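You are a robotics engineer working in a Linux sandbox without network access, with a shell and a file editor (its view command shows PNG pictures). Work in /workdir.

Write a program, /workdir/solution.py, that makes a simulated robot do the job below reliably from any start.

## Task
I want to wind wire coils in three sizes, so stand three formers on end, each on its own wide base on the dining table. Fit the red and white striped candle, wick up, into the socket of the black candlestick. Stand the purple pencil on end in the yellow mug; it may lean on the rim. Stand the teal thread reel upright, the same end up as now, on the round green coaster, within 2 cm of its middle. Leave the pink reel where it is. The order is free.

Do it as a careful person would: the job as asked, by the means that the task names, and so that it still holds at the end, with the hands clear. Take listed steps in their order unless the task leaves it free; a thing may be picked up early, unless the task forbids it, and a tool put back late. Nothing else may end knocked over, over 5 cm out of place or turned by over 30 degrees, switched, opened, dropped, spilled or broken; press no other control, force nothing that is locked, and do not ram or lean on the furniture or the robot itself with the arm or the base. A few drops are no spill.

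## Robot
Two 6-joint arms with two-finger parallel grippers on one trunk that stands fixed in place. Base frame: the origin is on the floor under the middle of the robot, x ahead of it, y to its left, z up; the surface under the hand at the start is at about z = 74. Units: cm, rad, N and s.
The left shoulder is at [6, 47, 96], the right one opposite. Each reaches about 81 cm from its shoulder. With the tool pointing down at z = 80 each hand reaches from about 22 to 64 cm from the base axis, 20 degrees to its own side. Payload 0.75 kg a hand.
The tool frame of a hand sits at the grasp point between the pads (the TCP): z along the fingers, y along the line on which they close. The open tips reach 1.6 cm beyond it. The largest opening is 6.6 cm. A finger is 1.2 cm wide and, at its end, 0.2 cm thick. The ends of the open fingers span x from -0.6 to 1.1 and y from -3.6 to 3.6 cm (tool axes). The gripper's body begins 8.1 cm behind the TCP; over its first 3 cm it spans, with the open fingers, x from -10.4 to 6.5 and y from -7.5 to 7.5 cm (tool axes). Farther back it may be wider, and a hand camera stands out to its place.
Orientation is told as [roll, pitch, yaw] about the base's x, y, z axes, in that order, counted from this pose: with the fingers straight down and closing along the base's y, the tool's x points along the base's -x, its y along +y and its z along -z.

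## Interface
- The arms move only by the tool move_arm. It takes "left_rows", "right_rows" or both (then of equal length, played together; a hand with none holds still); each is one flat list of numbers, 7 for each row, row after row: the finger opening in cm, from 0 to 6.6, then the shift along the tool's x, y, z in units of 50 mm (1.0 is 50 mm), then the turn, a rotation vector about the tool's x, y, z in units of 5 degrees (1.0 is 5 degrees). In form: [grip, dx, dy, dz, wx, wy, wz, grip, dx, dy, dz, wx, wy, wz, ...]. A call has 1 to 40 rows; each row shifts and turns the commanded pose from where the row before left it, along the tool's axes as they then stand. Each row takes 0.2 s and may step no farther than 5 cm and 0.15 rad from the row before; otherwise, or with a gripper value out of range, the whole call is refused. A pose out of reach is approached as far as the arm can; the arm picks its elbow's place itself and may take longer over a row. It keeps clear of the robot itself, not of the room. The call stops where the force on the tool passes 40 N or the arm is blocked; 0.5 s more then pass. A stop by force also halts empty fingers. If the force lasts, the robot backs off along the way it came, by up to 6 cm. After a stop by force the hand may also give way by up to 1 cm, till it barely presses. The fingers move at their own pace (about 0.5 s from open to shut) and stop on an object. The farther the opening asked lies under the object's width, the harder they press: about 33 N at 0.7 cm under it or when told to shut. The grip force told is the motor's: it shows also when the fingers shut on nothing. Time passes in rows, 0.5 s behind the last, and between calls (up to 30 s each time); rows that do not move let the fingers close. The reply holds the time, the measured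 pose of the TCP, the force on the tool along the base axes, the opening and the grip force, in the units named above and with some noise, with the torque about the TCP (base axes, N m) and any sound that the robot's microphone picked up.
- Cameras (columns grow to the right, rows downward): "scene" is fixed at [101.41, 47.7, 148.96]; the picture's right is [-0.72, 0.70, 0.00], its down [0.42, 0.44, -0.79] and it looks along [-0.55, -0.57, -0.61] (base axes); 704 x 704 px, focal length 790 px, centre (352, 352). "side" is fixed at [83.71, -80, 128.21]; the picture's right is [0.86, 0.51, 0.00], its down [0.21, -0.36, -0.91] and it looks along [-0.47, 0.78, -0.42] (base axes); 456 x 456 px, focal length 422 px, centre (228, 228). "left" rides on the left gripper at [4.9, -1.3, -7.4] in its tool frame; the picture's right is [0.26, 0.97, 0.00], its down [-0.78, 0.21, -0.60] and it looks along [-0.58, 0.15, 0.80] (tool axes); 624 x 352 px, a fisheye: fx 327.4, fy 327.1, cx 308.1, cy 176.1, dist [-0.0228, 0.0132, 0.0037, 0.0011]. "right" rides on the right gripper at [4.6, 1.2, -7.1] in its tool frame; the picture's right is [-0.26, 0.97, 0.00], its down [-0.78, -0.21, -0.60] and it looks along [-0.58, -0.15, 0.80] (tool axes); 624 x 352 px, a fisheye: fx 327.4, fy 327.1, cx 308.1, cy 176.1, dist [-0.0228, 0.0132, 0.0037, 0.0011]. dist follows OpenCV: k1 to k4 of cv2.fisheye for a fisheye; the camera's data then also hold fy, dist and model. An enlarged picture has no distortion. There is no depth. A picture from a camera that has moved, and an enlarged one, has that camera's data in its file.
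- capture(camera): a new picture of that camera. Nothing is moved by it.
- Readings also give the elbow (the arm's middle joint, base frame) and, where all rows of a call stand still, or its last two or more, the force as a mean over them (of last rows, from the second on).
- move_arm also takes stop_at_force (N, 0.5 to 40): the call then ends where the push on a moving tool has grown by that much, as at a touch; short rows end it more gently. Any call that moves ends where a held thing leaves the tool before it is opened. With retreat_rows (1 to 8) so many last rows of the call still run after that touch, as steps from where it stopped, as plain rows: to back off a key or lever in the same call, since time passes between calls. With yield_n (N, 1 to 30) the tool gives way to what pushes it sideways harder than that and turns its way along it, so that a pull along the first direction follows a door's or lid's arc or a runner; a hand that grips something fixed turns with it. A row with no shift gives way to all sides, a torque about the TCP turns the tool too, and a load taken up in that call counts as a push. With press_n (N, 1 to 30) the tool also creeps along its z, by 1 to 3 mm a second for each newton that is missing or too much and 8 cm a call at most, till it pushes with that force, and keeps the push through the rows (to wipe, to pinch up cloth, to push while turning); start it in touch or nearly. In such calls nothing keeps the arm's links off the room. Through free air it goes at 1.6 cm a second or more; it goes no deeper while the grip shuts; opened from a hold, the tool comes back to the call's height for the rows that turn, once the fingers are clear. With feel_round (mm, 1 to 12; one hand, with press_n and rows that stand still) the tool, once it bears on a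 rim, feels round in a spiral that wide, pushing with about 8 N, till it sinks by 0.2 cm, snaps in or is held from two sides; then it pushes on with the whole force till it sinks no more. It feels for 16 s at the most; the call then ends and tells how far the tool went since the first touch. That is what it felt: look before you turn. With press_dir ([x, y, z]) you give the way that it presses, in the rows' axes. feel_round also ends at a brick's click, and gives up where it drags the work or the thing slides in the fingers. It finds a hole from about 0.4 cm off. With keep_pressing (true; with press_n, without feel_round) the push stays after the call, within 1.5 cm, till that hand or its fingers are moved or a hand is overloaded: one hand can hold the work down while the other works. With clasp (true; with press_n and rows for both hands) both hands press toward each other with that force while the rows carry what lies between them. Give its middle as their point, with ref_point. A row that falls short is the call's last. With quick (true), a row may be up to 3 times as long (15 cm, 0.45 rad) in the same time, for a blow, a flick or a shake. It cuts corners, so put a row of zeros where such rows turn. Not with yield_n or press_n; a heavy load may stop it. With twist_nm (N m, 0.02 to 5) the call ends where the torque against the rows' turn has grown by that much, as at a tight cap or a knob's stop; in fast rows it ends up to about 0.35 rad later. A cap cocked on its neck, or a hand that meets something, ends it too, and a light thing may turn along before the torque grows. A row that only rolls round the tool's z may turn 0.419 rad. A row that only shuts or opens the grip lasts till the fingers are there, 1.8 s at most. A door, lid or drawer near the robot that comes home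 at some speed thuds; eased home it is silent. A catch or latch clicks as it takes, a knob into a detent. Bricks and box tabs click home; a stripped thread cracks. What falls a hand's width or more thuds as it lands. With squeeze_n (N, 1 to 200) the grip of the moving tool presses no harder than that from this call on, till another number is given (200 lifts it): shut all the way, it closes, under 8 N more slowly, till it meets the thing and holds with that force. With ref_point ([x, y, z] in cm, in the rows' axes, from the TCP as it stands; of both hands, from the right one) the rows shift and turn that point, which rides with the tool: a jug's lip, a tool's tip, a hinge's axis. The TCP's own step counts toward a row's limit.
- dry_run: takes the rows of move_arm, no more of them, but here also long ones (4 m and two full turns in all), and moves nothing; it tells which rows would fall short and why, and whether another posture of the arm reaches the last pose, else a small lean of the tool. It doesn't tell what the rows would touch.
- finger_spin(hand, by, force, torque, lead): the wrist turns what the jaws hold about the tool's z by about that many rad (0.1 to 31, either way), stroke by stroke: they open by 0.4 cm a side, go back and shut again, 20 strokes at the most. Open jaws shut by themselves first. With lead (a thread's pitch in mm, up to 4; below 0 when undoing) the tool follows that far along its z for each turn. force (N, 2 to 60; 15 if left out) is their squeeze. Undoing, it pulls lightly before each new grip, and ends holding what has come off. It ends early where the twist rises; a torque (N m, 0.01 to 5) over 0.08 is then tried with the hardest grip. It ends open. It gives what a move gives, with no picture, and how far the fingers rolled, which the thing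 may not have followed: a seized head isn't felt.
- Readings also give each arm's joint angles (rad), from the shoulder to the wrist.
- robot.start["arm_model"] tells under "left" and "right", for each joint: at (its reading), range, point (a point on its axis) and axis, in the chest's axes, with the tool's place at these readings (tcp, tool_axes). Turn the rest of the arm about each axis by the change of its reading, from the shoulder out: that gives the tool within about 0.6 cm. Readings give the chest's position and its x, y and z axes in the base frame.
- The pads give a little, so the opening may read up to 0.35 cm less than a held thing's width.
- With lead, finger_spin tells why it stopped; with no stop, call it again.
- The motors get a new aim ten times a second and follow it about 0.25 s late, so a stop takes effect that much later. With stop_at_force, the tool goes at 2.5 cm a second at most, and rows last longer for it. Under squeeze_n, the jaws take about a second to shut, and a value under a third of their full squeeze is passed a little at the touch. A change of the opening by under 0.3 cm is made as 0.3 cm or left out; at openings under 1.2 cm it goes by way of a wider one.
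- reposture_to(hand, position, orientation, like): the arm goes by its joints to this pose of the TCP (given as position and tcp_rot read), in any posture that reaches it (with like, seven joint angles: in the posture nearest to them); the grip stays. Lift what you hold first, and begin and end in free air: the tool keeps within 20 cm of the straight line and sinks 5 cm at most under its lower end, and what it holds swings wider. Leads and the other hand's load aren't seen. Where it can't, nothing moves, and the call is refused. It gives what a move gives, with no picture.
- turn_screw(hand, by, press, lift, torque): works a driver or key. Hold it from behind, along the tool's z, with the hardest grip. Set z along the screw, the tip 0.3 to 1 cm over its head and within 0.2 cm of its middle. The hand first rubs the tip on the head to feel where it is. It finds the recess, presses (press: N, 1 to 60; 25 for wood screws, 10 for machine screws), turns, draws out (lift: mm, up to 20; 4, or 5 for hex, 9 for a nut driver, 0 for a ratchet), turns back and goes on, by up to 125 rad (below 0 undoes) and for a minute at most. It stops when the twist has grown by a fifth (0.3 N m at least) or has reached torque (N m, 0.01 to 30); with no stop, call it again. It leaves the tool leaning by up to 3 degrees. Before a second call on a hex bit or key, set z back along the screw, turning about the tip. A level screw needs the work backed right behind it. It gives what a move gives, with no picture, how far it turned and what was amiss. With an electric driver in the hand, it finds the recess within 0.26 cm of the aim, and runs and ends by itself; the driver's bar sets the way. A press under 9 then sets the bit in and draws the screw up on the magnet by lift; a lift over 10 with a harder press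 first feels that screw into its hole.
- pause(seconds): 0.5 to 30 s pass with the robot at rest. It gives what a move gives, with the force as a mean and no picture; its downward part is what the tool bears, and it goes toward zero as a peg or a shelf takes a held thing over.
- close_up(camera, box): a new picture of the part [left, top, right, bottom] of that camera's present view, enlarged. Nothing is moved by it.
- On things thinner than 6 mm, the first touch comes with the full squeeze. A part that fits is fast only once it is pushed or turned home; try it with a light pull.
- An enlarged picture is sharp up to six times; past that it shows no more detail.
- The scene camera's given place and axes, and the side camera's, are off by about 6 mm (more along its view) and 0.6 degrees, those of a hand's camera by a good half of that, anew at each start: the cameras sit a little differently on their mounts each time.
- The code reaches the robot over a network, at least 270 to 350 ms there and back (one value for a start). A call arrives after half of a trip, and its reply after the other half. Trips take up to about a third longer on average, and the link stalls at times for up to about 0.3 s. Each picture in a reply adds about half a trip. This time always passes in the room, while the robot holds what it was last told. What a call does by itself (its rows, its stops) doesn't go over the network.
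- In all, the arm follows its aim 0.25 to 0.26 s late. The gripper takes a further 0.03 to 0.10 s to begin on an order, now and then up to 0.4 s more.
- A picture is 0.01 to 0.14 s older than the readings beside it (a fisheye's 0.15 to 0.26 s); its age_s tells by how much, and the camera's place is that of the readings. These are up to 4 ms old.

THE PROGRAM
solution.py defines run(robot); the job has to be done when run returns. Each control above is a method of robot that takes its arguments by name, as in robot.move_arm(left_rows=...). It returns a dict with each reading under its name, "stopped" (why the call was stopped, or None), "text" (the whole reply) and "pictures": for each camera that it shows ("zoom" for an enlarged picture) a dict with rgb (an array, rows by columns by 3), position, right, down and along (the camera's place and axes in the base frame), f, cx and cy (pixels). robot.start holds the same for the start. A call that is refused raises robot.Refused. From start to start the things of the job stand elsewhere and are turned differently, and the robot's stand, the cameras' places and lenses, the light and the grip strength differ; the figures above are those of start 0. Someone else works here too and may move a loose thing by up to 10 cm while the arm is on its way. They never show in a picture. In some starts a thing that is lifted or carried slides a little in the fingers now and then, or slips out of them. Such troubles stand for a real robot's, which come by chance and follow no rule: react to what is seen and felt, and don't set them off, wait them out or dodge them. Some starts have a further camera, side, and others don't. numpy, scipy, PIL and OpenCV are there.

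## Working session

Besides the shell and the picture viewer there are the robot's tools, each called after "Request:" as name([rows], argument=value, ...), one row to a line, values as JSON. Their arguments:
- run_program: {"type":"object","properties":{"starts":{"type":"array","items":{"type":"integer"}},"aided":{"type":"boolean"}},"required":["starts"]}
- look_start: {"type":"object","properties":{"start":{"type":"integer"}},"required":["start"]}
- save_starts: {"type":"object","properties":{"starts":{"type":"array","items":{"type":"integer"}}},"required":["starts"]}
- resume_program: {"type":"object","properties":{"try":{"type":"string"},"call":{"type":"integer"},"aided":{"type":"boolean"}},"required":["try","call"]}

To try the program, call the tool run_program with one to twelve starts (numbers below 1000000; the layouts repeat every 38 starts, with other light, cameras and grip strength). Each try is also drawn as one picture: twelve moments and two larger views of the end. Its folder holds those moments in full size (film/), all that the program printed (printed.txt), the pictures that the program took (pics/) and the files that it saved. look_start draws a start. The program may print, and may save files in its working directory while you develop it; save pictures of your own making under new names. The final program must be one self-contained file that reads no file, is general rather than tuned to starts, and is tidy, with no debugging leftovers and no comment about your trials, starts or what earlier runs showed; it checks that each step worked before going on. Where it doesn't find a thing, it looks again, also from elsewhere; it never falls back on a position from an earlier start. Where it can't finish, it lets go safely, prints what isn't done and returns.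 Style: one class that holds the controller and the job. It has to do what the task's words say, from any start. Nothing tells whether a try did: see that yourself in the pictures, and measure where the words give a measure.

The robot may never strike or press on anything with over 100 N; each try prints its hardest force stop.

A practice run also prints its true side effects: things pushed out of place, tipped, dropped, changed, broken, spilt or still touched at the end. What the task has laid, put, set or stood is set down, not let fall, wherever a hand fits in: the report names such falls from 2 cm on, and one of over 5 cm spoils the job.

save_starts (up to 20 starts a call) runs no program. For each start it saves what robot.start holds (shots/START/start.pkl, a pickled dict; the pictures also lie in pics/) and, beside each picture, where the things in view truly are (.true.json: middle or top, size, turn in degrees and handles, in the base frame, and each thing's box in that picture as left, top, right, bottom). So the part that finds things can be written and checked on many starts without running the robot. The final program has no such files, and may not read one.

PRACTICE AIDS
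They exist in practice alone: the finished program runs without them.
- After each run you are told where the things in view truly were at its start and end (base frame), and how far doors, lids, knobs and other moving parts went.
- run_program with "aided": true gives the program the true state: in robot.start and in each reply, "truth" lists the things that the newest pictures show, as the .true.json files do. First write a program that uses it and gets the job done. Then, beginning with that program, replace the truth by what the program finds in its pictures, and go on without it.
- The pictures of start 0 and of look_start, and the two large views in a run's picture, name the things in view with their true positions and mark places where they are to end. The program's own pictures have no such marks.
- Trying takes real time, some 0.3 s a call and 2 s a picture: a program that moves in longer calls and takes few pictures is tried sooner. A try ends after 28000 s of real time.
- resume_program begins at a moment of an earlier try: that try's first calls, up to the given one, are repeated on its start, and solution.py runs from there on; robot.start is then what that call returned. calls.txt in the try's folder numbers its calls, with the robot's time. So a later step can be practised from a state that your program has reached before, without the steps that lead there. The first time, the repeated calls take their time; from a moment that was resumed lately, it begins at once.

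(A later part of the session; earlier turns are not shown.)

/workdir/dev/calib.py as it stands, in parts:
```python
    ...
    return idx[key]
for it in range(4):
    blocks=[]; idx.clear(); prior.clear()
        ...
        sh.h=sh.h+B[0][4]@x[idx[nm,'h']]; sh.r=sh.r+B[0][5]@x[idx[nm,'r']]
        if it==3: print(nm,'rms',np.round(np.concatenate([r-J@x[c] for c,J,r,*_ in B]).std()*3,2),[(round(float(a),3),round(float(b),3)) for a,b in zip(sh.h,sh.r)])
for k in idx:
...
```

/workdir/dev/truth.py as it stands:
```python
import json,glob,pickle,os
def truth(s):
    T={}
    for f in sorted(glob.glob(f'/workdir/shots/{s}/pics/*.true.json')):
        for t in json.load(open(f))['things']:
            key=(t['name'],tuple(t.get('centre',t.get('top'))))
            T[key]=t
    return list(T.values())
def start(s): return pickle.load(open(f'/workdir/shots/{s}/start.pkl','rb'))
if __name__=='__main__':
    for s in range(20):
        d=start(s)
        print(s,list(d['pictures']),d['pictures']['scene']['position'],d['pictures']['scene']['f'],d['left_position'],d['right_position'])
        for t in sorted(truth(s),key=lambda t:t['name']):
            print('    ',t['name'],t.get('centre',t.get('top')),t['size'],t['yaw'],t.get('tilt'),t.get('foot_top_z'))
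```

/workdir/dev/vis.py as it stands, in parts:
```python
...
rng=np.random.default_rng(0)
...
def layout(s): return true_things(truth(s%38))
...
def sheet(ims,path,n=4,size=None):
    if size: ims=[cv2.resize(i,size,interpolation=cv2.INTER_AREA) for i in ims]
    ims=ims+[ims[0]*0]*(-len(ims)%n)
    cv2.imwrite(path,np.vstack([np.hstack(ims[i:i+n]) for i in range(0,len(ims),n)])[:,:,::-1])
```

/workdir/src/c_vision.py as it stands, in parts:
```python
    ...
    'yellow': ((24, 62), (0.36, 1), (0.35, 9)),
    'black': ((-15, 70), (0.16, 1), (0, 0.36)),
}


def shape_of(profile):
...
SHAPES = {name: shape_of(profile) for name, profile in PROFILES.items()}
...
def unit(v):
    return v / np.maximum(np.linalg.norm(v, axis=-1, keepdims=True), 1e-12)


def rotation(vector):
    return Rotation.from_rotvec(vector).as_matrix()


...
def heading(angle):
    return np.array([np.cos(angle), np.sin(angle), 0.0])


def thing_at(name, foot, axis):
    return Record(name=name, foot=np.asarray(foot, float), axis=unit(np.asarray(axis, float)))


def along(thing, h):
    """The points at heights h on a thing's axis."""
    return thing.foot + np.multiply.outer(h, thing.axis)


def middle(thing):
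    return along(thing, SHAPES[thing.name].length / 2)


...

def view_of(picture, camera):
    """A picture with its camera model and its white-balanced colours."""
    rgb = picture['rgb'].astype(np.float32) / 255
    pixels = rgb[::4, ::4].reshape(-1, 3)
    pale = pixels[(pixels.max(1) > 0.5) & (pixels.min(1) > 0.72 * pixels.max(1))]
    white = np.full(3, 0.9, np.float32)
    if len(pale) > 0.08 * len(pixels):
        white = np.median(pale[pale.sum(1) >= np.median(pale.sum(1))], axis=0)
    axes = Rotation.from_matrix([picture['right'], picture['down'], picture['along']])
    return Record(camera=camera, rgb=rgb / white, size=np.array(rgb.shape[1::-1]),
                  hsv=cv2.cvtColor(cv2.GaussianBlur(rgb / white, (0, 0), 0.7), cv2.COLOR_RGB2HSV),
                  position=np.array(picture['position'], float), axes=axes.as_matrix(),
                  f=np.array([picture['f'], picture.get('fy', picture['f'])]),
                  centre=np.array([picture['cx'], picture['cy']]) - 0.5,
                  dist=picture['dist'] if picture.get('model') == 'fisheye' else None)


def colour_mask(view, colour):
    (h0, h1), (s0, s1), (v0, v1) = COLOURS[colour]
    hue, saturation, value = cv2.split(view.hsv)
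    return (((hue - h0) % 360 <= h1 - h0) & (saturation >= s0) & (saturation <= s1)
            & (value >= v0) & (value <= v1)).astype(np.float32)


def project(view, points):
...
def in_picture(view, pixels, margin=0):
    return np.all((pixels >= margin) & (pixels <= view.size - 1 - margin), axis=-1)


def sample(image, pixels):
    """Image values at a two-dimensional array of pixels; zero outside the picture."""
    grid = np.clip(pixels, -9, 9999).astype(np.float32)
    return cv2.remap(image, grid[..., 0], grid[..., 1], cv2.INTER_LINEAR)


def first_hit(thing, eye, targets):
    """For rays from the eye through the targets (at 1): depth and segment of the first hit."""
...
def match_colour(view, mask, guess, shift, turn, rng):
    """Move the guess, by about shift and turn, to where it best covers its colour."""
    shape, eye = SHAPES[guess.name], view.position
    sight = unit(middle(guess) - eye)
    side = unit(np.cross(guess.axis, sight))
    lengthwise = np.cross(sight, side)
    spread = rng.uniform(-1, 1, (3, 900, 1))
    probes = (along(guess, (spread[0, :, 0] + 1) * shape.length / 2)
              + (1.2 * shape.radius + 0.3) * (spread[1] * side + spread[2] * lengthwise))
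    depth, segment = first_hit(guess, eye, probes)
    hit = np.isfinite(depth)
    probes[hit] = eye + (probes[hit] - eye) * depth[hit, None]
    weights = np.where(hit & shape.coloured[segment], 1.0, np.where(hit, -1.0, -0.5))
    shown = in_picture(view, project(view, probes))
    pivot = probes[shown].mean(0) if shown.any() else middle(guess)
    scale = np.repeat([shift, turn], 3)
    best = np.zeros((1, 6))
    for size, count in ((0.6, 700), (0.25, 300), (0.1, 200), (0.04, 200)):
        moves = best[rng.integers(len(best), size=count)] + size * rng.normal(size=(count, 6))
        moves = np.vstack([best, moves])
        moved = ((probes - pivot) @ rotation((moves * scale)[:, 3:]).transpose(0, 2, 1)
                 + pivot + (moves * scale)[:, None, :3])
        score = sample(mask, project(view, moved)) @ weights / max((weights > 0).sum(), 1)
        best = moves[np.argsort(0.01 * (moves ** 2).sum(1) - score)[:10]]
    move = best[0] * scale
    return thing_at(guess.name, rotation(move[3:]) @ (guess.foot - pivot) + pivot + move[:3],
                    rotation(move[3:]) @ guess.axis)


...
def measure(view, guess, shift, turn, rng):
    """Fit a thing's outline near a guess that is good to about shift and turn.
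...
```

```bash
cd /workdir/dev; sed -e 's/range(4):/range(2):/; s/if it==3: print/print/' calib.py > c2.py; python3 c2.py ../runs/005_start* | cut -c1-330
```

```text
skip 23 side pencil
skip 7 scene teal reel
skip 9 side candle
coaster rms 0.53 [(0.0, 0.0), (0.01, 4.736), (0.594, 4.756), (0.604, 0.0)]
pencil rms 0.52 [(0.0, 0.0), (0.01, 0.371), (14.397, 0.371), (15.7, 0.1), (15.71, 0.0)]
candlestick rms 1.16 [(0.0, 0.0), (0.01, 4.45), (0.489, 4.463), (1.933, 2.012), (3.48, 0.773), (4.982, 1.173), (6.488, 0.481), (10.997, 0.478), (11.69, 0.883), (12.523, 0.487), (16.991, 0.476), (17.805, 1.042), (18.836, 1.393), (18.846, 1.464), (21.593, 1.486), (22.03, 1.768), (22.04, -0.0)]
teal reel rms 0.41 [(0.0, 0.0), (0.01, 1.5), (0.66, 1.498), (0.67, 1.412), (4.206, 1.404), (4.216, 1.524), (4.5, 1.5), (4.51, 0.0)]
candle rms 0.74 [(0.0, 0.0), (0.01, 1.0), (5.886, 1.077), (8.043, 1.077), (9.777, 1.077), (11.933, 1.077), (13.667, 1.077), (15.824, 1.077), (17.557, 1.077), (19.714, 1.077), (21.448, 1.077), (23.604, 1.077), (25.338, 1.077), (27.494, 1.077), (29.228, 1.077), (31.385, 1.077), (33.9, 1.05), (36.0, 0.4), (36.01, 0.0)]
mug rms 0.67 [(0.0, 0.0), (0.01, 3.645), (0.31, 3.806), (9.23, 4.065), (9.24, 3.682), (0.32, 3.6), (0.31, 0.0)]
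skip 23 side pencil
skip 7 scene teal reel
skip 9 side candle
coaster rms 0.55 [(0.0, 0.0), (0.01, 4.722), (0.598, 4.761), (0.608, -0.0)]
pencil rms 0.62 [(0.0, 0.0), (0.01, 0.379), (14.385, 0.378), (15.7, 0.1), (15.71, 0.0)]
candlestick rms 0.68 [(-0.0, -0.0), (0.01, 4.439), (0.503, 4.463), (1.842, 1.989), (3.519, 0.782), (4.991, 1.177), (6.495, 0.485), (11.023, 0.479), (11.705, 0.886), (12.532, 0.491), (17.02, 0.478), (17.815, 1.054), (18.857, 1.399), (18.867, 1.479), (21.64, 1.48), (22.091, 1.778), (22.101, -0.0)]
teal reel rms 0.56 [(-0.0, -0.0), (0.01, 1.433), (0.579, 1.498), (0.589, 1.404), (4.117, 1.4), (4.127, 1.506), (4.5, 1.5), (4.51, 0.0)]
candle rms 0.72 [(0.0, 0.0), (0.01, 1.0), (5.914, 1.077), (8.063, 1.077), (9.804, 1.077), (11.953, 1.077), (13.694, 1.077), (15.843, 1.077), (17.584, 1.077), (19.733, 1.077), (21.474, 1.077), (23.623, 1.077), (25.365, 1.077), (27.514, 1.077), (29.255, 1.077), (31.404, 1.077), (33.9, 1.05), (36.0, 0.4), (36.01, 0.0)]
mug rms 0.63 [(0.0, 0.0), (0.01, 3.634), (0.171, 3.721), (9.247, 4.061), (9.257, 3.69), (0.181, 3.6), (0.171, 0.0)]
(23, 'scene') [0.13 0.47 0.13] [ 0.35  0.18 -0.24]
(23, 'side') [-0.24  0.65 -0.19] [ 0.14 -0.04 -0.38]
(7, 'scene') [-0.28  0.54  0.57] [-0.45  0.01  0.3 ]
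(7, 'side') [-0.17 -0.2   0.13] [-0.31  0.07  0.18]
(9, 'scene') [-0.19 -0.47  0.58] [ 0.12 -0.25  0.44]
(9, 'side') [-0.3  -0.11  0.2 ] [-0.23 -0.25  0.06]
```

```bash
cd /workdir; cat > src/b_shapes.py <<'E'

# ---------------------------------------------------------------------------- the things

# Profiles, from the foot on: height along the axis, radius, colour up to the next entry.
STRIPES = [entry for i in range(7)
           for entry in ((5.915 + 3.89 * i, 1.077, 'red'), (8.065 + 3.89 * i, 1.077, ''))]
PROFILES = {
    'candle': [(0, 0, ''), (0.01, 1.0, ''), *STRIPES, (33.9, 1.05, ''), (36, 0.4, ''),
               (36.01, 0, '')],
    'pencil': [(0, 0, 'purple'), (0.01, 0.375, 'purple'), (14.39, 0.375, ''), (15.7, 0.1, ''),
               (15.71, 0, '')],
    'candlestick': [(h, r, 'black') for h, r in (
        (0, 0), (0.01, 4.45), (0.5, 4.46), (1.84, 1.99), (3.52, 0.78), (5.0, 1.18), (6.5, 0.485),
        (11.0, 0.485), (11.7, 0.885), (12.52, 0.485), (17.0, 0.485), (17.8, 1.055), (18.86, 1.4),
        (18.87, 1.48), (21.64, 1.48), (22.1, 1.78), (22.11, 0))],
    'mug': [(0, 0, ''), (0.01, 3.7, 'yellow'), (9.24, 4.06, 'yellow'), (9.25, 3.69, ''),
            (0.41, 3.3, ''), (0.4, 0, '')],
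    'coaster': [(0, 0, ''), (0.01, 4.74, 'green'), (0.59, 4.76, 'green'), (0.6, 0, '')],
    **{f'{colour} reel': [(0, 0, ''), (0.01, 1.5, ''), (0.45, 1.5, ''), (0.46, 1.4, colour),
                          (4.04, 1.4, ''), (4.05, 1.5, ''), (4.49, 1.5, ''), (4.5, 0, '')]
       for colour in ('teal', 'pink')},
}
E
python3 - <<'E'
s=open('/workdir/src/c_vision.py').read()
s=s.replace("""    'black': ((-15, 70), (0.16, 1), (0, 0.36)),
""","""    'black': ((-15, 70), (0.16, 1), (0, 0.36)),
    'cream': ((20, 80), (0.09, 0.62), (0.45, 9)),
    'white': ((0, 360), (0, 0.12), (0.72, 9)),
""")
s=s.replace("""        score = sample(mask, project(view, moved)) @ weights / max((weights > 0).sum(), 1)
""","""        pixels = project(view, moved)
        score = sample(mask, pixels) @ weights - 0.3 * sample(bare, pixels) @ (weights > 0)
        score /= max((weights > 0).sum(), 1)
""")
s=s.replace("""    shown = in_picture(view, project(view, probes))
""","""    bare = colour_mask(view, 'white')
    shown = in_picture(view, project(view, probes))
""")
open('/workdir/src/c_vision.py','w').write(s)
E
cat > src/d_find.py <<'E'


def colour_height(shape):
    """Height of the middle of a shape's coloured part."""
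    return (shape.h[:-1][shape.coloured].min() + shape.h[1:][shape.coloured].max()) / 2


def flipped(thing):
    """The thing end for end, with its colour in the same place."""
    return thing_at(thing.name, along(thing, 2 * colour_height(SHAPES[thing.name])), -thing.axis)


def facing(view, thing):
    """Area of cream that speaks for a candle's or pencil's ends lying this way round."""
    shape, eye = SHAPES[thing.name], view.position
    side = unit(np.cross(thing.axis, middle(thing) - eye))
    probes = (along(thing, np.arange(-3, shape.length + 3, 0.1))[:, None]
              + np.arange(-shape.radius, shape.radius, 0.1)[:, None] * side)
    cream = sample(colour_mask(view, 'cream'), project(view, probes)).ravel()
    this, other = (np.isfinite(first_hit(way, eye, probes.reshape(-1, 3))[0])
                   for way in (thing, flipped(thing)))
    return 0.01 * (cream[this].sum() - cream[other].sum())


def rest_misfit(name, centre, axis, level, upright):
    """How far a pose is from standing or lying at a level: in height and in slope."""
    shape = SHAPES[name]
    if upright:
        return np.r_[centre[2] - level - shape.length / 2, axis[:2]]
    return np.r_[centre[2] - level - 0.97 * shape.radius, axis[2], 0]


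def sighting_misfit(sighting, centre, axis):
    """Weighted distance of a pose from a sighting; it grows slowly once it is large."""
    misfit = sighting.weight @ np.r_[centre - middle(sighting.thing), axis - sighting.thing.axis]
    return misfit / (1 + misfit @ misfit / 30) ** 0.3


def fuse(sightings, guess, shift, turn, level=None):
    """The pose that best explains the sightings and the guess, resting at a level if given."""
    def misfit(x):
        parts = [sighting_misfit(sighting, x[:3], x[3:]) for sighting in sightings]
        parts += [(x[:3] - middle(guess)) / shift, (x[3:] - guess.axis) / turn,
                  [100 * (x[3:] @ x[3:] - 1)]]
        if level is not None:
            upright = abs(guess.axis[2]) > 0.7
            parts.append(rest_misfit(guess.name, x[:3], x[3:], level, upright) * [20, 300, 300])
        return np.concatenate(parts)

    first = max(sightings, key=lambda sighting: sighting.support).thing
    fit = least_squares(misfit, np.r_[middle(first), first.axis], method='lm')
    axis = unit(fit.x[3:])
    thing = thing_at(guess.name, fit.x[:3] - axis * SHAPES[guess.name].length / 2, axis)
    thing.misfit = np.linalg.norm(fit.fun)
    return thing


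def search(view, name, level, rng):
    """The best sighting of a thing anywhere on the table in this view, or None."""
    shape, cell = SHAPES[name], 0.25
    long_thing = name in ('candle', 'pencil')
    pivot = 1.0 if name == 'candlestick' else colour_height(shape)
    x, y = np.meshgrid(np.arange(5, 100, cell), np.arange(-120, 120, cell))
    grid = np.dstack([x, y, np.full_like(x, level + (shape.radius if long_thing else pivot))])
    plan = (sample(colour_mask(view, shape.colour), project(view, grid)) > 0.4).astype(np.uint8)
    bridge = 17 if name in ('candle', 'pencil', 'mug') else 5
    plan = cv2.morphologyEx(plan, cv2.MORPH_CLOSE, np.ones((bridge, bridge), np.uint8))
    if name == 'candlestick':
        plan = cv2.morphologyEx(plan, cv2.MORPH_OPEN, np.ones((11, 11), np.uint8))
    _, labels, stats, _ = cv2.connectedComponentsWithStats(plan)
    expected = 2 * shape.radius * (shape.length if long_thing else 1.8 * shape.radius)
    oddness = np.abs(np.log(stats[1:, cv2.CC_STAT_AREA] * cell ** 2 / expected))
    best = None
    for label in [i + 1 for i in np.argsort(oddness)[:6] if oddness[i] < 2.2]:
        blob = grid[labels == label]
        centre = blob.mean(0)
        axes = [np.linalg.svd(blob - centre, full_matrices=False)[2][0] if long_thing else UP]
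        if name == 'teal reel':
            axes += [heading(angle) for angle in np.arange(0, np.pi, np.pi / 6)]
        for axis in axes:
            guess = thing_at(name, centre - pivot * axis, axis)
            sighting = measure(view, guess, 3 if long_thing else 0.5 + 0.4 * shape.radius,
                               view.doubt + (0.01 if axis[2] > 0.7 else 0.12), rng)
            if sighting is None or sighting.shown < 0.4 or sighting.support < 0.35:
                continue
            rest = fuse([sighting], guess, 5, 0.3, level)
            offset = np.linalg.norm(middle(rest) - middle(sighting.thing))
            if offset < 5 and (best is None or sighting.support > best.support + 0.05):
                best = sighting
            if best and best.support > 0.8:
                return best
    return best


def calibrate(sightings, eyes, level):
    """Corrections of the cameras (shift and turn), and the table's height.

    They follow from the cameras seeing the same things, all resting on one level table.
    """
    names = sorted({sighting.thing.name for sighting in sightings})
    firsts = [next(s.thing for s in sightings if s.thing.name == name) for name in names]
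    cameras = list(eyes)

    def misfit(x):
        moves, poses = np.split(x[1:].reshape(-1, 6), [len(cameras)])
        parts = [[(x[0] - level) / 0.8], (moves / np.repeat([0.4, 0.006], 3)).ravel()]
        for sighting in sightings:
            move, eye = moves[cameras.index(sighting.camera)], eyes[sighting.camera]
            pose, back = poses[names.index(sighting.thing.name)], rotation(-move[3:])
            parts.append(sighting_misfit(sighting, eye + back @ (pose[:3] - eye - move[:3]),
                                         back @ pose[3:]))
        for first, pose in zip(firsts, poses):
            rest = rest_misfit(first.name, pose[:3], pose[3:], x[0], first.axis[2] > 0.7)
            parts += [rest * [40, 600, 600], [100 * (pose[3:] @ pose[3:] - 1)]]
        return np.concatenate(parts)

    start = np.concatenate([[level], np.zeros(6 * len(cameras)),
                            *(np.r_[middle(first), first.axis] for first in firsts)])
    x = least_squares(misfit, start, method='lm', xtol=1e-6, ftol=1e-5).x
    return dict(zip(cameras, x[1:].reshape(-1, 6))), x[0]
E
python3 - <<'E'
s=open('/workdir/src/c_vision.py').read()
s=s.replace('''def view_of(picture, camera):
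    """A picture with its camera model and its white-balanced colours."""''','''def view_of(picture, camera, correction=np.zeros(6)):
    """A picture with its white-balanced colours and its camera, corrected by shift and turn."""''')
s=s.replace('''                  position=np.array(picture['position'], float), axes=axes.as_matrix(),
''','''                  position=picture['position'] + correction[:3],
                  axes=axes.as_matrix() @ rotation(correction[3:]).T,
                  doubt=0.07 if camera in ('left', 'right') else 0.01,
''')
open('/workdir/src/c_vision.py','w').write(s)
E
cat > dev/t2.py <<'E'
from vis import *
from multiprocessing import Pool
def one(s):
    d=start(s); T=layout(s); o=''; S=[]; t0=time.time()
    for cam in ('scene','side'):
        if cam not in d['pictures']: continue
        v=view_of(d['pictures'][cam],cam); o+=f' |{cam[:2]}'
        for nm in SHAPES:
            m=search(v,nm,74,rng)
            if m is None: o+=f' {nm[:2]}{nm[-1]}:NONE'; continue
            th=m.thing
            if nm in T:
                if nm in('candle','pencil') and th.axis@T[nm].axis<0: th=flipped(th)
                e=np.linalg.norm(middle(th)-middle(T[nm]))
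                bad=e>4.5 or th.axis@T[nm].axis<0.98
            else: bad=False
            o+=f' {m.support:.2f}'+(f'BAD({nm} {e:.1f})' if bad else '')
            if nm in('candle','pencil'): o+=f'[{facing(v,th):.1f}]'
    return f'{s:2d} {time.time()-t0:.1f}s'+o
if __name__=='__main__':
    with Pool(2) as p:
        for o in p.imap(one,eval(sys.argv[1])): print(o)
E
cd dev; export OMP_NUM_THREADS=1; python3 t2.py "range(40)"
```

```text
 0 4.1s |sc 0.81[3.9] 1.00[0.5] 0.93 0.83 1.00 0.75 0.83 |si 0.61[4.2] 0.99[0.2] 1.00 0.41 0.85 0.81 0.83
 1 4.1s |sc 0.64BAD(candle 4.9)[-3.2] 0.97[0.5] 0.88 0.77 1.00 0.70 0.83 |si 0.68[4.7] 0.82[0.0] 0.97 0.51 0.99 0.75 0.76
 2 3.9s |sc 0.93[3.5] 0.98[0.5] 0.94 0.65 0.98 0.60 pil:NONE |si 0.70[4.6] pel:NONE 1.00 0.52 0.93 0.80 0.76
 3 3.9s |sc 0.80[3.2] 1.00[0.4] 0.93 0.71 1.00 0.67 0.85 |si 0.76[3.4] 0.96[0.0] 0.81 0.76 1.00 0.84 pil:NONE
 4 4.2s |sc 0.76BAD(candle 4.8)[4.4] 1.00[0.4] 1.00 0.73 1.00 0.82 pil:NONE |si 0.77[3.4] pel:NONE 0.90 0.50 1.00 0.75 pil:NONE
 5 3.1s |sc 0.75[3.1] 1.00[0.5] 0.93 0.76 1.00 0.68 0.85 |si 0.57[0.7] 0.98[0.0] 1.00 0.59 0.99 0.83 0.90
 6 3.0s |sc 0.81[2.9] 1.00[0.5] 1.00 0.73 0.98 0.72 0.85 |si 0.72[4.4] 0.40[0.4] 1.00 0.57 1.00 0.80 0.88
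 7 4.7s |sc 0.88[3.9] 0.97[0.5] 0.87 0.73 0.86 0.63 pil:NONE |si 0.73[4.5] pel:NONE 0.97 0.61BAD(mug 4.8) 0.62 0.79 pil:NONE
 8 3.5s |sc 0.70[3.7] 0.99[0.6] 0.97 0.63 0.99 0.73 0.89 |si 0.73[4.7] 0.95[0.3] 0.99 0.50 0.89 0.75 0.89
 9 4.2s |sc 0.80[4.0] 1.00[0.6] 0.99 0.46 1.00 0.68 0.85 |si 0.77[3.0] 0.98[0.5] 0.81 0.56 1.00 0.81 pil:NONE
10 3.6s |sc 0.76[4.0] 1.00[0.5] 0.94 0.66 1.00 0.77 0.87 |si 0.90[3.7] 1.00[0.4] 0.91 0.53 1.00 0.82 0.68
11 2.6s |sc 0.83[4.1] 0.93BAD(pencil 7.1)[0.3] 0.93 0.55 1.00 0.87 pil:NONE |si cae:NONE pel:NONE 0.88 0.70 0.86 0.83 0.93
12 3.9s |sc 0.82[3.6] 1.00[0.5] 0.90 0.82 1.00 0.64 0.84 |si 0.63[4.9] pel:NONE 0.92 0.51 1.00 0.78 0.80
13 3.9s |sc 0.76[3.4] 0.98[0.0] 0.99 0.64 1.00 0.71 0.86 |si 0.87[3.2] 0.92[0.0] 0.92 0.54 1.00 0.75 0.40BAD(pink reel 17.1)
14 4.0s |sc 0.82[4.1] 0.98[0.5] 1.00 0.74 1.00 0.75 0.86 |si 0.75[2.3] 0.97[0.0] 1.00 0.57 1.00 0.76 0.80
15 4.0s |sc 0.84[4.3] 0.97[0.4] 0.98 0.67 0.80 0.76 0.76 |si 0.64[4.6] 0.98[0.5] 1.00 0.74 1.00 0.81 0.89
16 3.9s |sc 0.85[4.3] 0.95[0.4] 0.98 0.73 1.00 0.66 0.85 |si 0.63[5.3] 0.92[0.0] 0.93 0.58 0.87 0.76 0.87
17 4.4s |sc 0.67[2.5] 0.98[0.5] 1.00 0.64 0.98 0.79 0.83 |si 0.72[4.5] 0.90[0.0] 0.76 0.60 0.84 0.80 0.84
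18 4.5s |sc 0.85[4.0] 0.92[0.2] 0.99 0.84 1.00 0.76 0.85 |si 0.71[3.0] 0.61[0.5] 1.00 0.78 0.77BAD(coaster 5.8) 0.76 0.36
19 3.2s |sc 0.72[4.0] 0.98[0.3] 0.95 0.72 1.00 0.73 0.89 |si 0.77[3.9] 0.85[0.4] 0.96 0.71 0.88 0.82 0.81
20 3.5s |sc 0.78[2.9] 0.99[0.5] 1.00 0.60 1.00 0.80 0.91 |si 0.74[4.6] 0.92[0.0] 0.93 0.49 0.86 0.88 0.83
21 4.3s |sc 0.72[3.9] 0.99[0.6] 0.98 0.75 1.00 0.67 0.81 |si 0.71[4.6] 0.93[0.3] 0.99 0.57 0.86 0.80 pil:NONE
22 3.7s |sc 0.88[3.0] 0.97[0.6] 0.98 0.80 1.00 0.72 0.87 |si 0.48[3.7] 1.00[0.3] 0.99 0.57 0.96 0.80 0.82
23 3.7s |sc 0.85[4.0] 0.99[0.5] 0.89 0.77 1.00 0.65 0.85 |si 0.72[4.8] 0.50[-0.0] 0.98 0.56 1.00 0.80 0.86
24 2.7s |sc 0.81[3.7] 0.99[0.6] 0.95 0.69 1.00 0.68 0.81 |si 0.58[5.0] 0.88[0.0] 0.91 0.48 0.94 0.82 0.85
25 3.6s |sc 0.76[3.2] 1.00[0.5] 0.99 0.53 0.77 0.56 0.75 |si 0.64[4.4] 1.00[0.3] 0.99 0.58 0.89 0.82 0.89
26 4.1s |sc 0.84[3.9] 0.98[0.5] 0.91 0.71 1.00 tel:NONE 0.76 |si 0.80[4.4] 0.92[0.0] 0.75 0.67 1.00 0.84 0.86
27 3.0s |sc 0.76[2.9] 0.99[0.6] 0.99 0.79 1.00 0.83 0.90 |si 0.65[5.0] pel:NONE 0.90 0.55 1.00 0.79 0.89
28 5.6s |sc 0.90[3.1] 1.00[0.5] 0.98 0.71 1.00 0.80 0.47BAD(pink reel 12.5) |si 0.67[3.8] 1.00[0.3] 0.99 0.58 1.00 0.79 0.42BAD(pink reel 17.1)
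29 3.9s |sc 0.79[3.7] 0.97[0.6] 0.77 0.60 1.00 0.70 0.81 |si 0.79[4.4] pel:NONE 0.91 0.62 1.00 0.80 0.85
30 3.4s |sc 0.71[4.3] 0.98[0.5] 1.00 0.51 0.98 0.82 0.90 |si 0.40BAD(candle 5.0)[3.7] pel:NONE 0.67 0.58 1.00 0.83 0.93
31 3.7s |sc 0.77[2.8] 0.99[0.5] 0.91 0.68 0.88 0.63 0.72 |si 0.55[5.1] pel:NONE 0.99 0.59 1.00 0.75 0.82
32 3.7s |sc 0.89[3.5] 0.93[0.3] 1.00 0.67 1.00 0.74 0.65 |si 0.60[4.3] 0.98[0.6] 0.89 0.69 1.00 0.85 0.87
33 3.8s |sc 0.72[3.8] 1.00[0.5] 0.98 0.69 1.00 0.73 0.81 |si 0.71[4.1] pel:NONE 0.94 0.60 1.00 0.75 0.81
34 3.5s |sc 0.79[3.0] 0.99[0.2] 0.97 0.74 1.00 0.68 0.89 |si 0.53[3.3] 0.96[0.1] 1.00 0.66 0.66 0.83 0.89
35 3.6s |sc 0.65[3.4] 0.74[0.5] 0.99 mug:NONE 0.90 0.53 0.79 |si cae:NONE 0.98[0.4] 0.99 0.59 1.00 0.87 0.88
36 4.5s |sc 0.89[4.1] 1.00[0.5] 1.00 0.65 1.00 0.71 0.83 |si 0.68[4.8] pel:NONE 0.99 0.56 0.98 0.80 0.74
37 4.6s |sc 0.84[3.5] 1.00[0.4] 1.00 0.76 0.81 0.71 0.66 |si 0.58[2.1] 1.00[0.4] 0.99 0.59 0.74 0.73 0.89
38 3.8s |sc 0.87[3.3] 1.00[0.5] 0.94 0.61 1.00 0.37 0.77 |si 0.67[3.8] 1.00[0.4] 1.00 0.60 0.97 0.90 0.88
39 4.8s |sc 0.88[3.9] 0.96[0.2] 0.94 0.70 1.00 0.76 0.72 |si 0.65[4.6] 0.98[0.5] 0.89 0.64 1.00 0.85 0.89
```

```bash
cd /workdir; python3 - <<'E'
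s=open('/workdir/src/c_vision.py').read()
s=s.replace("""        moves = np.vstack([best, moves])
""","""        slides = moves[::3]
        slides[:, :3] += (rotation(slides[:, 3:] * turn) @ guess.axis
                          * rng.normal(0, 0.05 * shape.length, (len(slides), 1)))
        moves = np.vstack([best, moves])
""")
s=s.replace("((0.6, 700), (0.25, 300), (0.1, 200), (0.04, 200))","((0.6, 600), (0.25, 300), (0.1, 300), (0.04, 300), (0.04, 150))")
s=s.replace("spread = rng.uniform(-1, 1, (3, 900, 1))","spread = rng.uniform(-1, 1, (3, 700, 1))")
open('/workdir/src/c_vision.py','w').write(s)
E
cat > dev/t3.py <<'E'
from vis import *
ims=[]
for s,cam,nm in eval(sys.argv[1]):
    v=view_of(start(s)['pictures'][cam],cam); T=layout(s)[nm]
    u=project(v,middle(T)).astype(int); h=int(max(20,SHAPES[nm].length*5))
    u=np.clip(u,h,v.size-h); sl=np.s_[u[1]-h:u[1]+h,u[0]-h:u[0]+h]
    ims.append(cv2.resize(np.clip(v.rgb[sl]*230,0,255).astype('u1'),(240,240),interpolation=0))
    ims.append(cv2.resize(np.dstack([colour_mask(v,SHAPES[nm].colour),colour_mask(v,'cream')*.5,colour_mask(v,'white')*.5])[sl].__mul__(255).astype('u1'),(240,240),interpolation=0))
sheet(ims,'/workdir/out/a.png',6)
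E
cd dev; python3 t3.py "[(26,'scene','teal reel'),(35,'scene','mug'),(38,'scene','teal reel'),(11,'scene','pencil'),(2,'side','pencil'),(4,'side','pencil'),(12,'side','pencil'),(27,'side','pencil'),(35,'side','candle')]"
```

```text
(no output)
```

View /workdir/out/a.png

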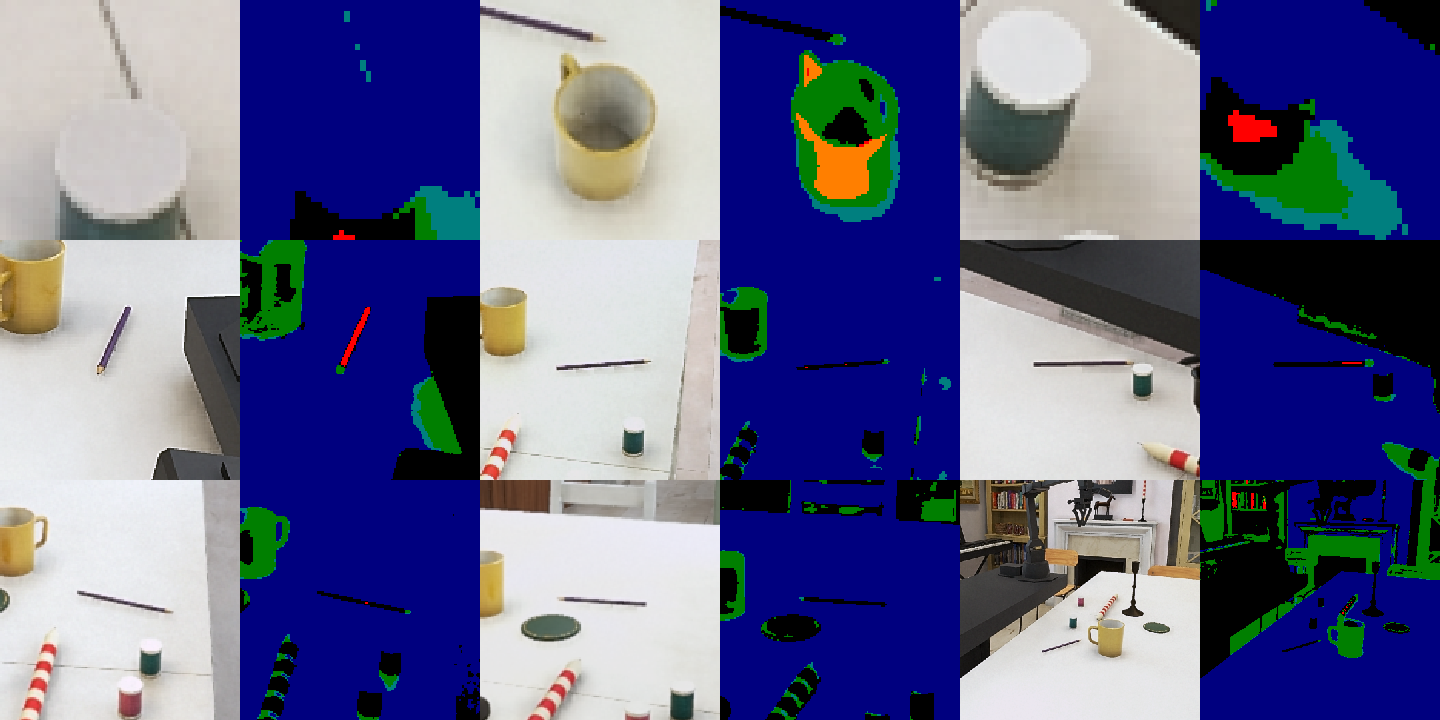

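```bash
cd /workdir; ls; ls src dev runs; wc -l src/*; cat src/a_head.py src/b_shapes.py
```

```text
dev
out
pics
runs
shots
solution.py
src
start0
dev:
an1.py
an2.py
an3.py
an4.py
c2.py
calib.py
cams.py
col.py
exp1.py
exp2.py
kin0.py
list2.py
t1.py
t2.py
t3.py
truth.py
vis.py

runs:
003_start0
004_start0
004_start8
005_start23
005_start7
005_start9

src:
a_head.py
b_shapes.py
c_vision.py
d_find.py
   15 src/a_head.py
   22 src/b_shapes.py
  263 src/c_vision.py
  120 src/d_find.py
  420 total
"""Stand a candle in its candlestick, a pencil in a mug and a thread reel on a coaster.

Every thing of the job is a solid of revolution. Its pose is measured by fitting its
outline to the edges in the pictures. Lengths are in cm, angles in rad.
"""
from itertools import product
from types import SimpleNamespace as Record

import cv2
import numpy as np
from scipy.ndimage import maximum_filter1d, uniform_filter1d
from scipy.optimize import least_squares
from scipy.spatial.transform import Rotation

UP = np.array([0.0, 0.0, 1.0])

# ---------------------------------------------------------------------------- the things

# Profiles, from the foot on: height along the axis, radius, colour up to the next entry.
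STRIPES = [entry for i in range(7)
           for entry in ((5.915 + 3.89 * i, 1.077, 'red'), (8.065 + 3.89 * i, 1.077, ''))]
PROFILES = {
    'candle': [(0, 0, ''), (0.01, 1.0, ''), *STRIPES, (33.9, 1.05, ''), (36, 0.4, ''),
               (36.01, 0, '')],
    'pencil': [(0, 0, 'purple'), (0.01, 0.375, 'purple'), (14.39, 0.375, ''), (15.7, 0.1, ''),
               (15.71, 0, '')],
    'candlestick': [(h, r, 'black') for h, r in (
        (0, 0), (0.01, 4.45), (0.5, 4.46), (1.84, 1.99), (3.52, 0.78), (5.0, 1.18), (6.5, 0.485),
        (11.0, 0.485), (11.7, 0.885), (12.52, 0.485), (17.0, 0.485), (17.8, 1.055), (18.86, 1.4),
        (18.87, 1.48), (21.64, 1.48), (22.1, 1.78), (22.11, 0))],
    'mug': [(0, 0, ''), (0.01, 3.7, 'yellow'), (9.24, 4.06, 'yellow'), (9.25, 3.69, ''),
            (0.41, 3.3, ''), (0.4, 0, '')],
    'coaster': [(0, 0, ''), (0.01, 4.74, 'green'), (0.59, 4.76, 'green'), (0.6, 0, '')],
    **{f'{colour} reel': [(0, 0, ''), (0.01, 1.5, ''), (0.45, 1.5, ''), (0.46, 1.4, colour),
                          (4.04, 1.4, ''), (4.05, 1.5, ''), (4.49, 1.5, ''), (4.5, 0, '')]
       for colour in ('teal', 'pink')},
}
```

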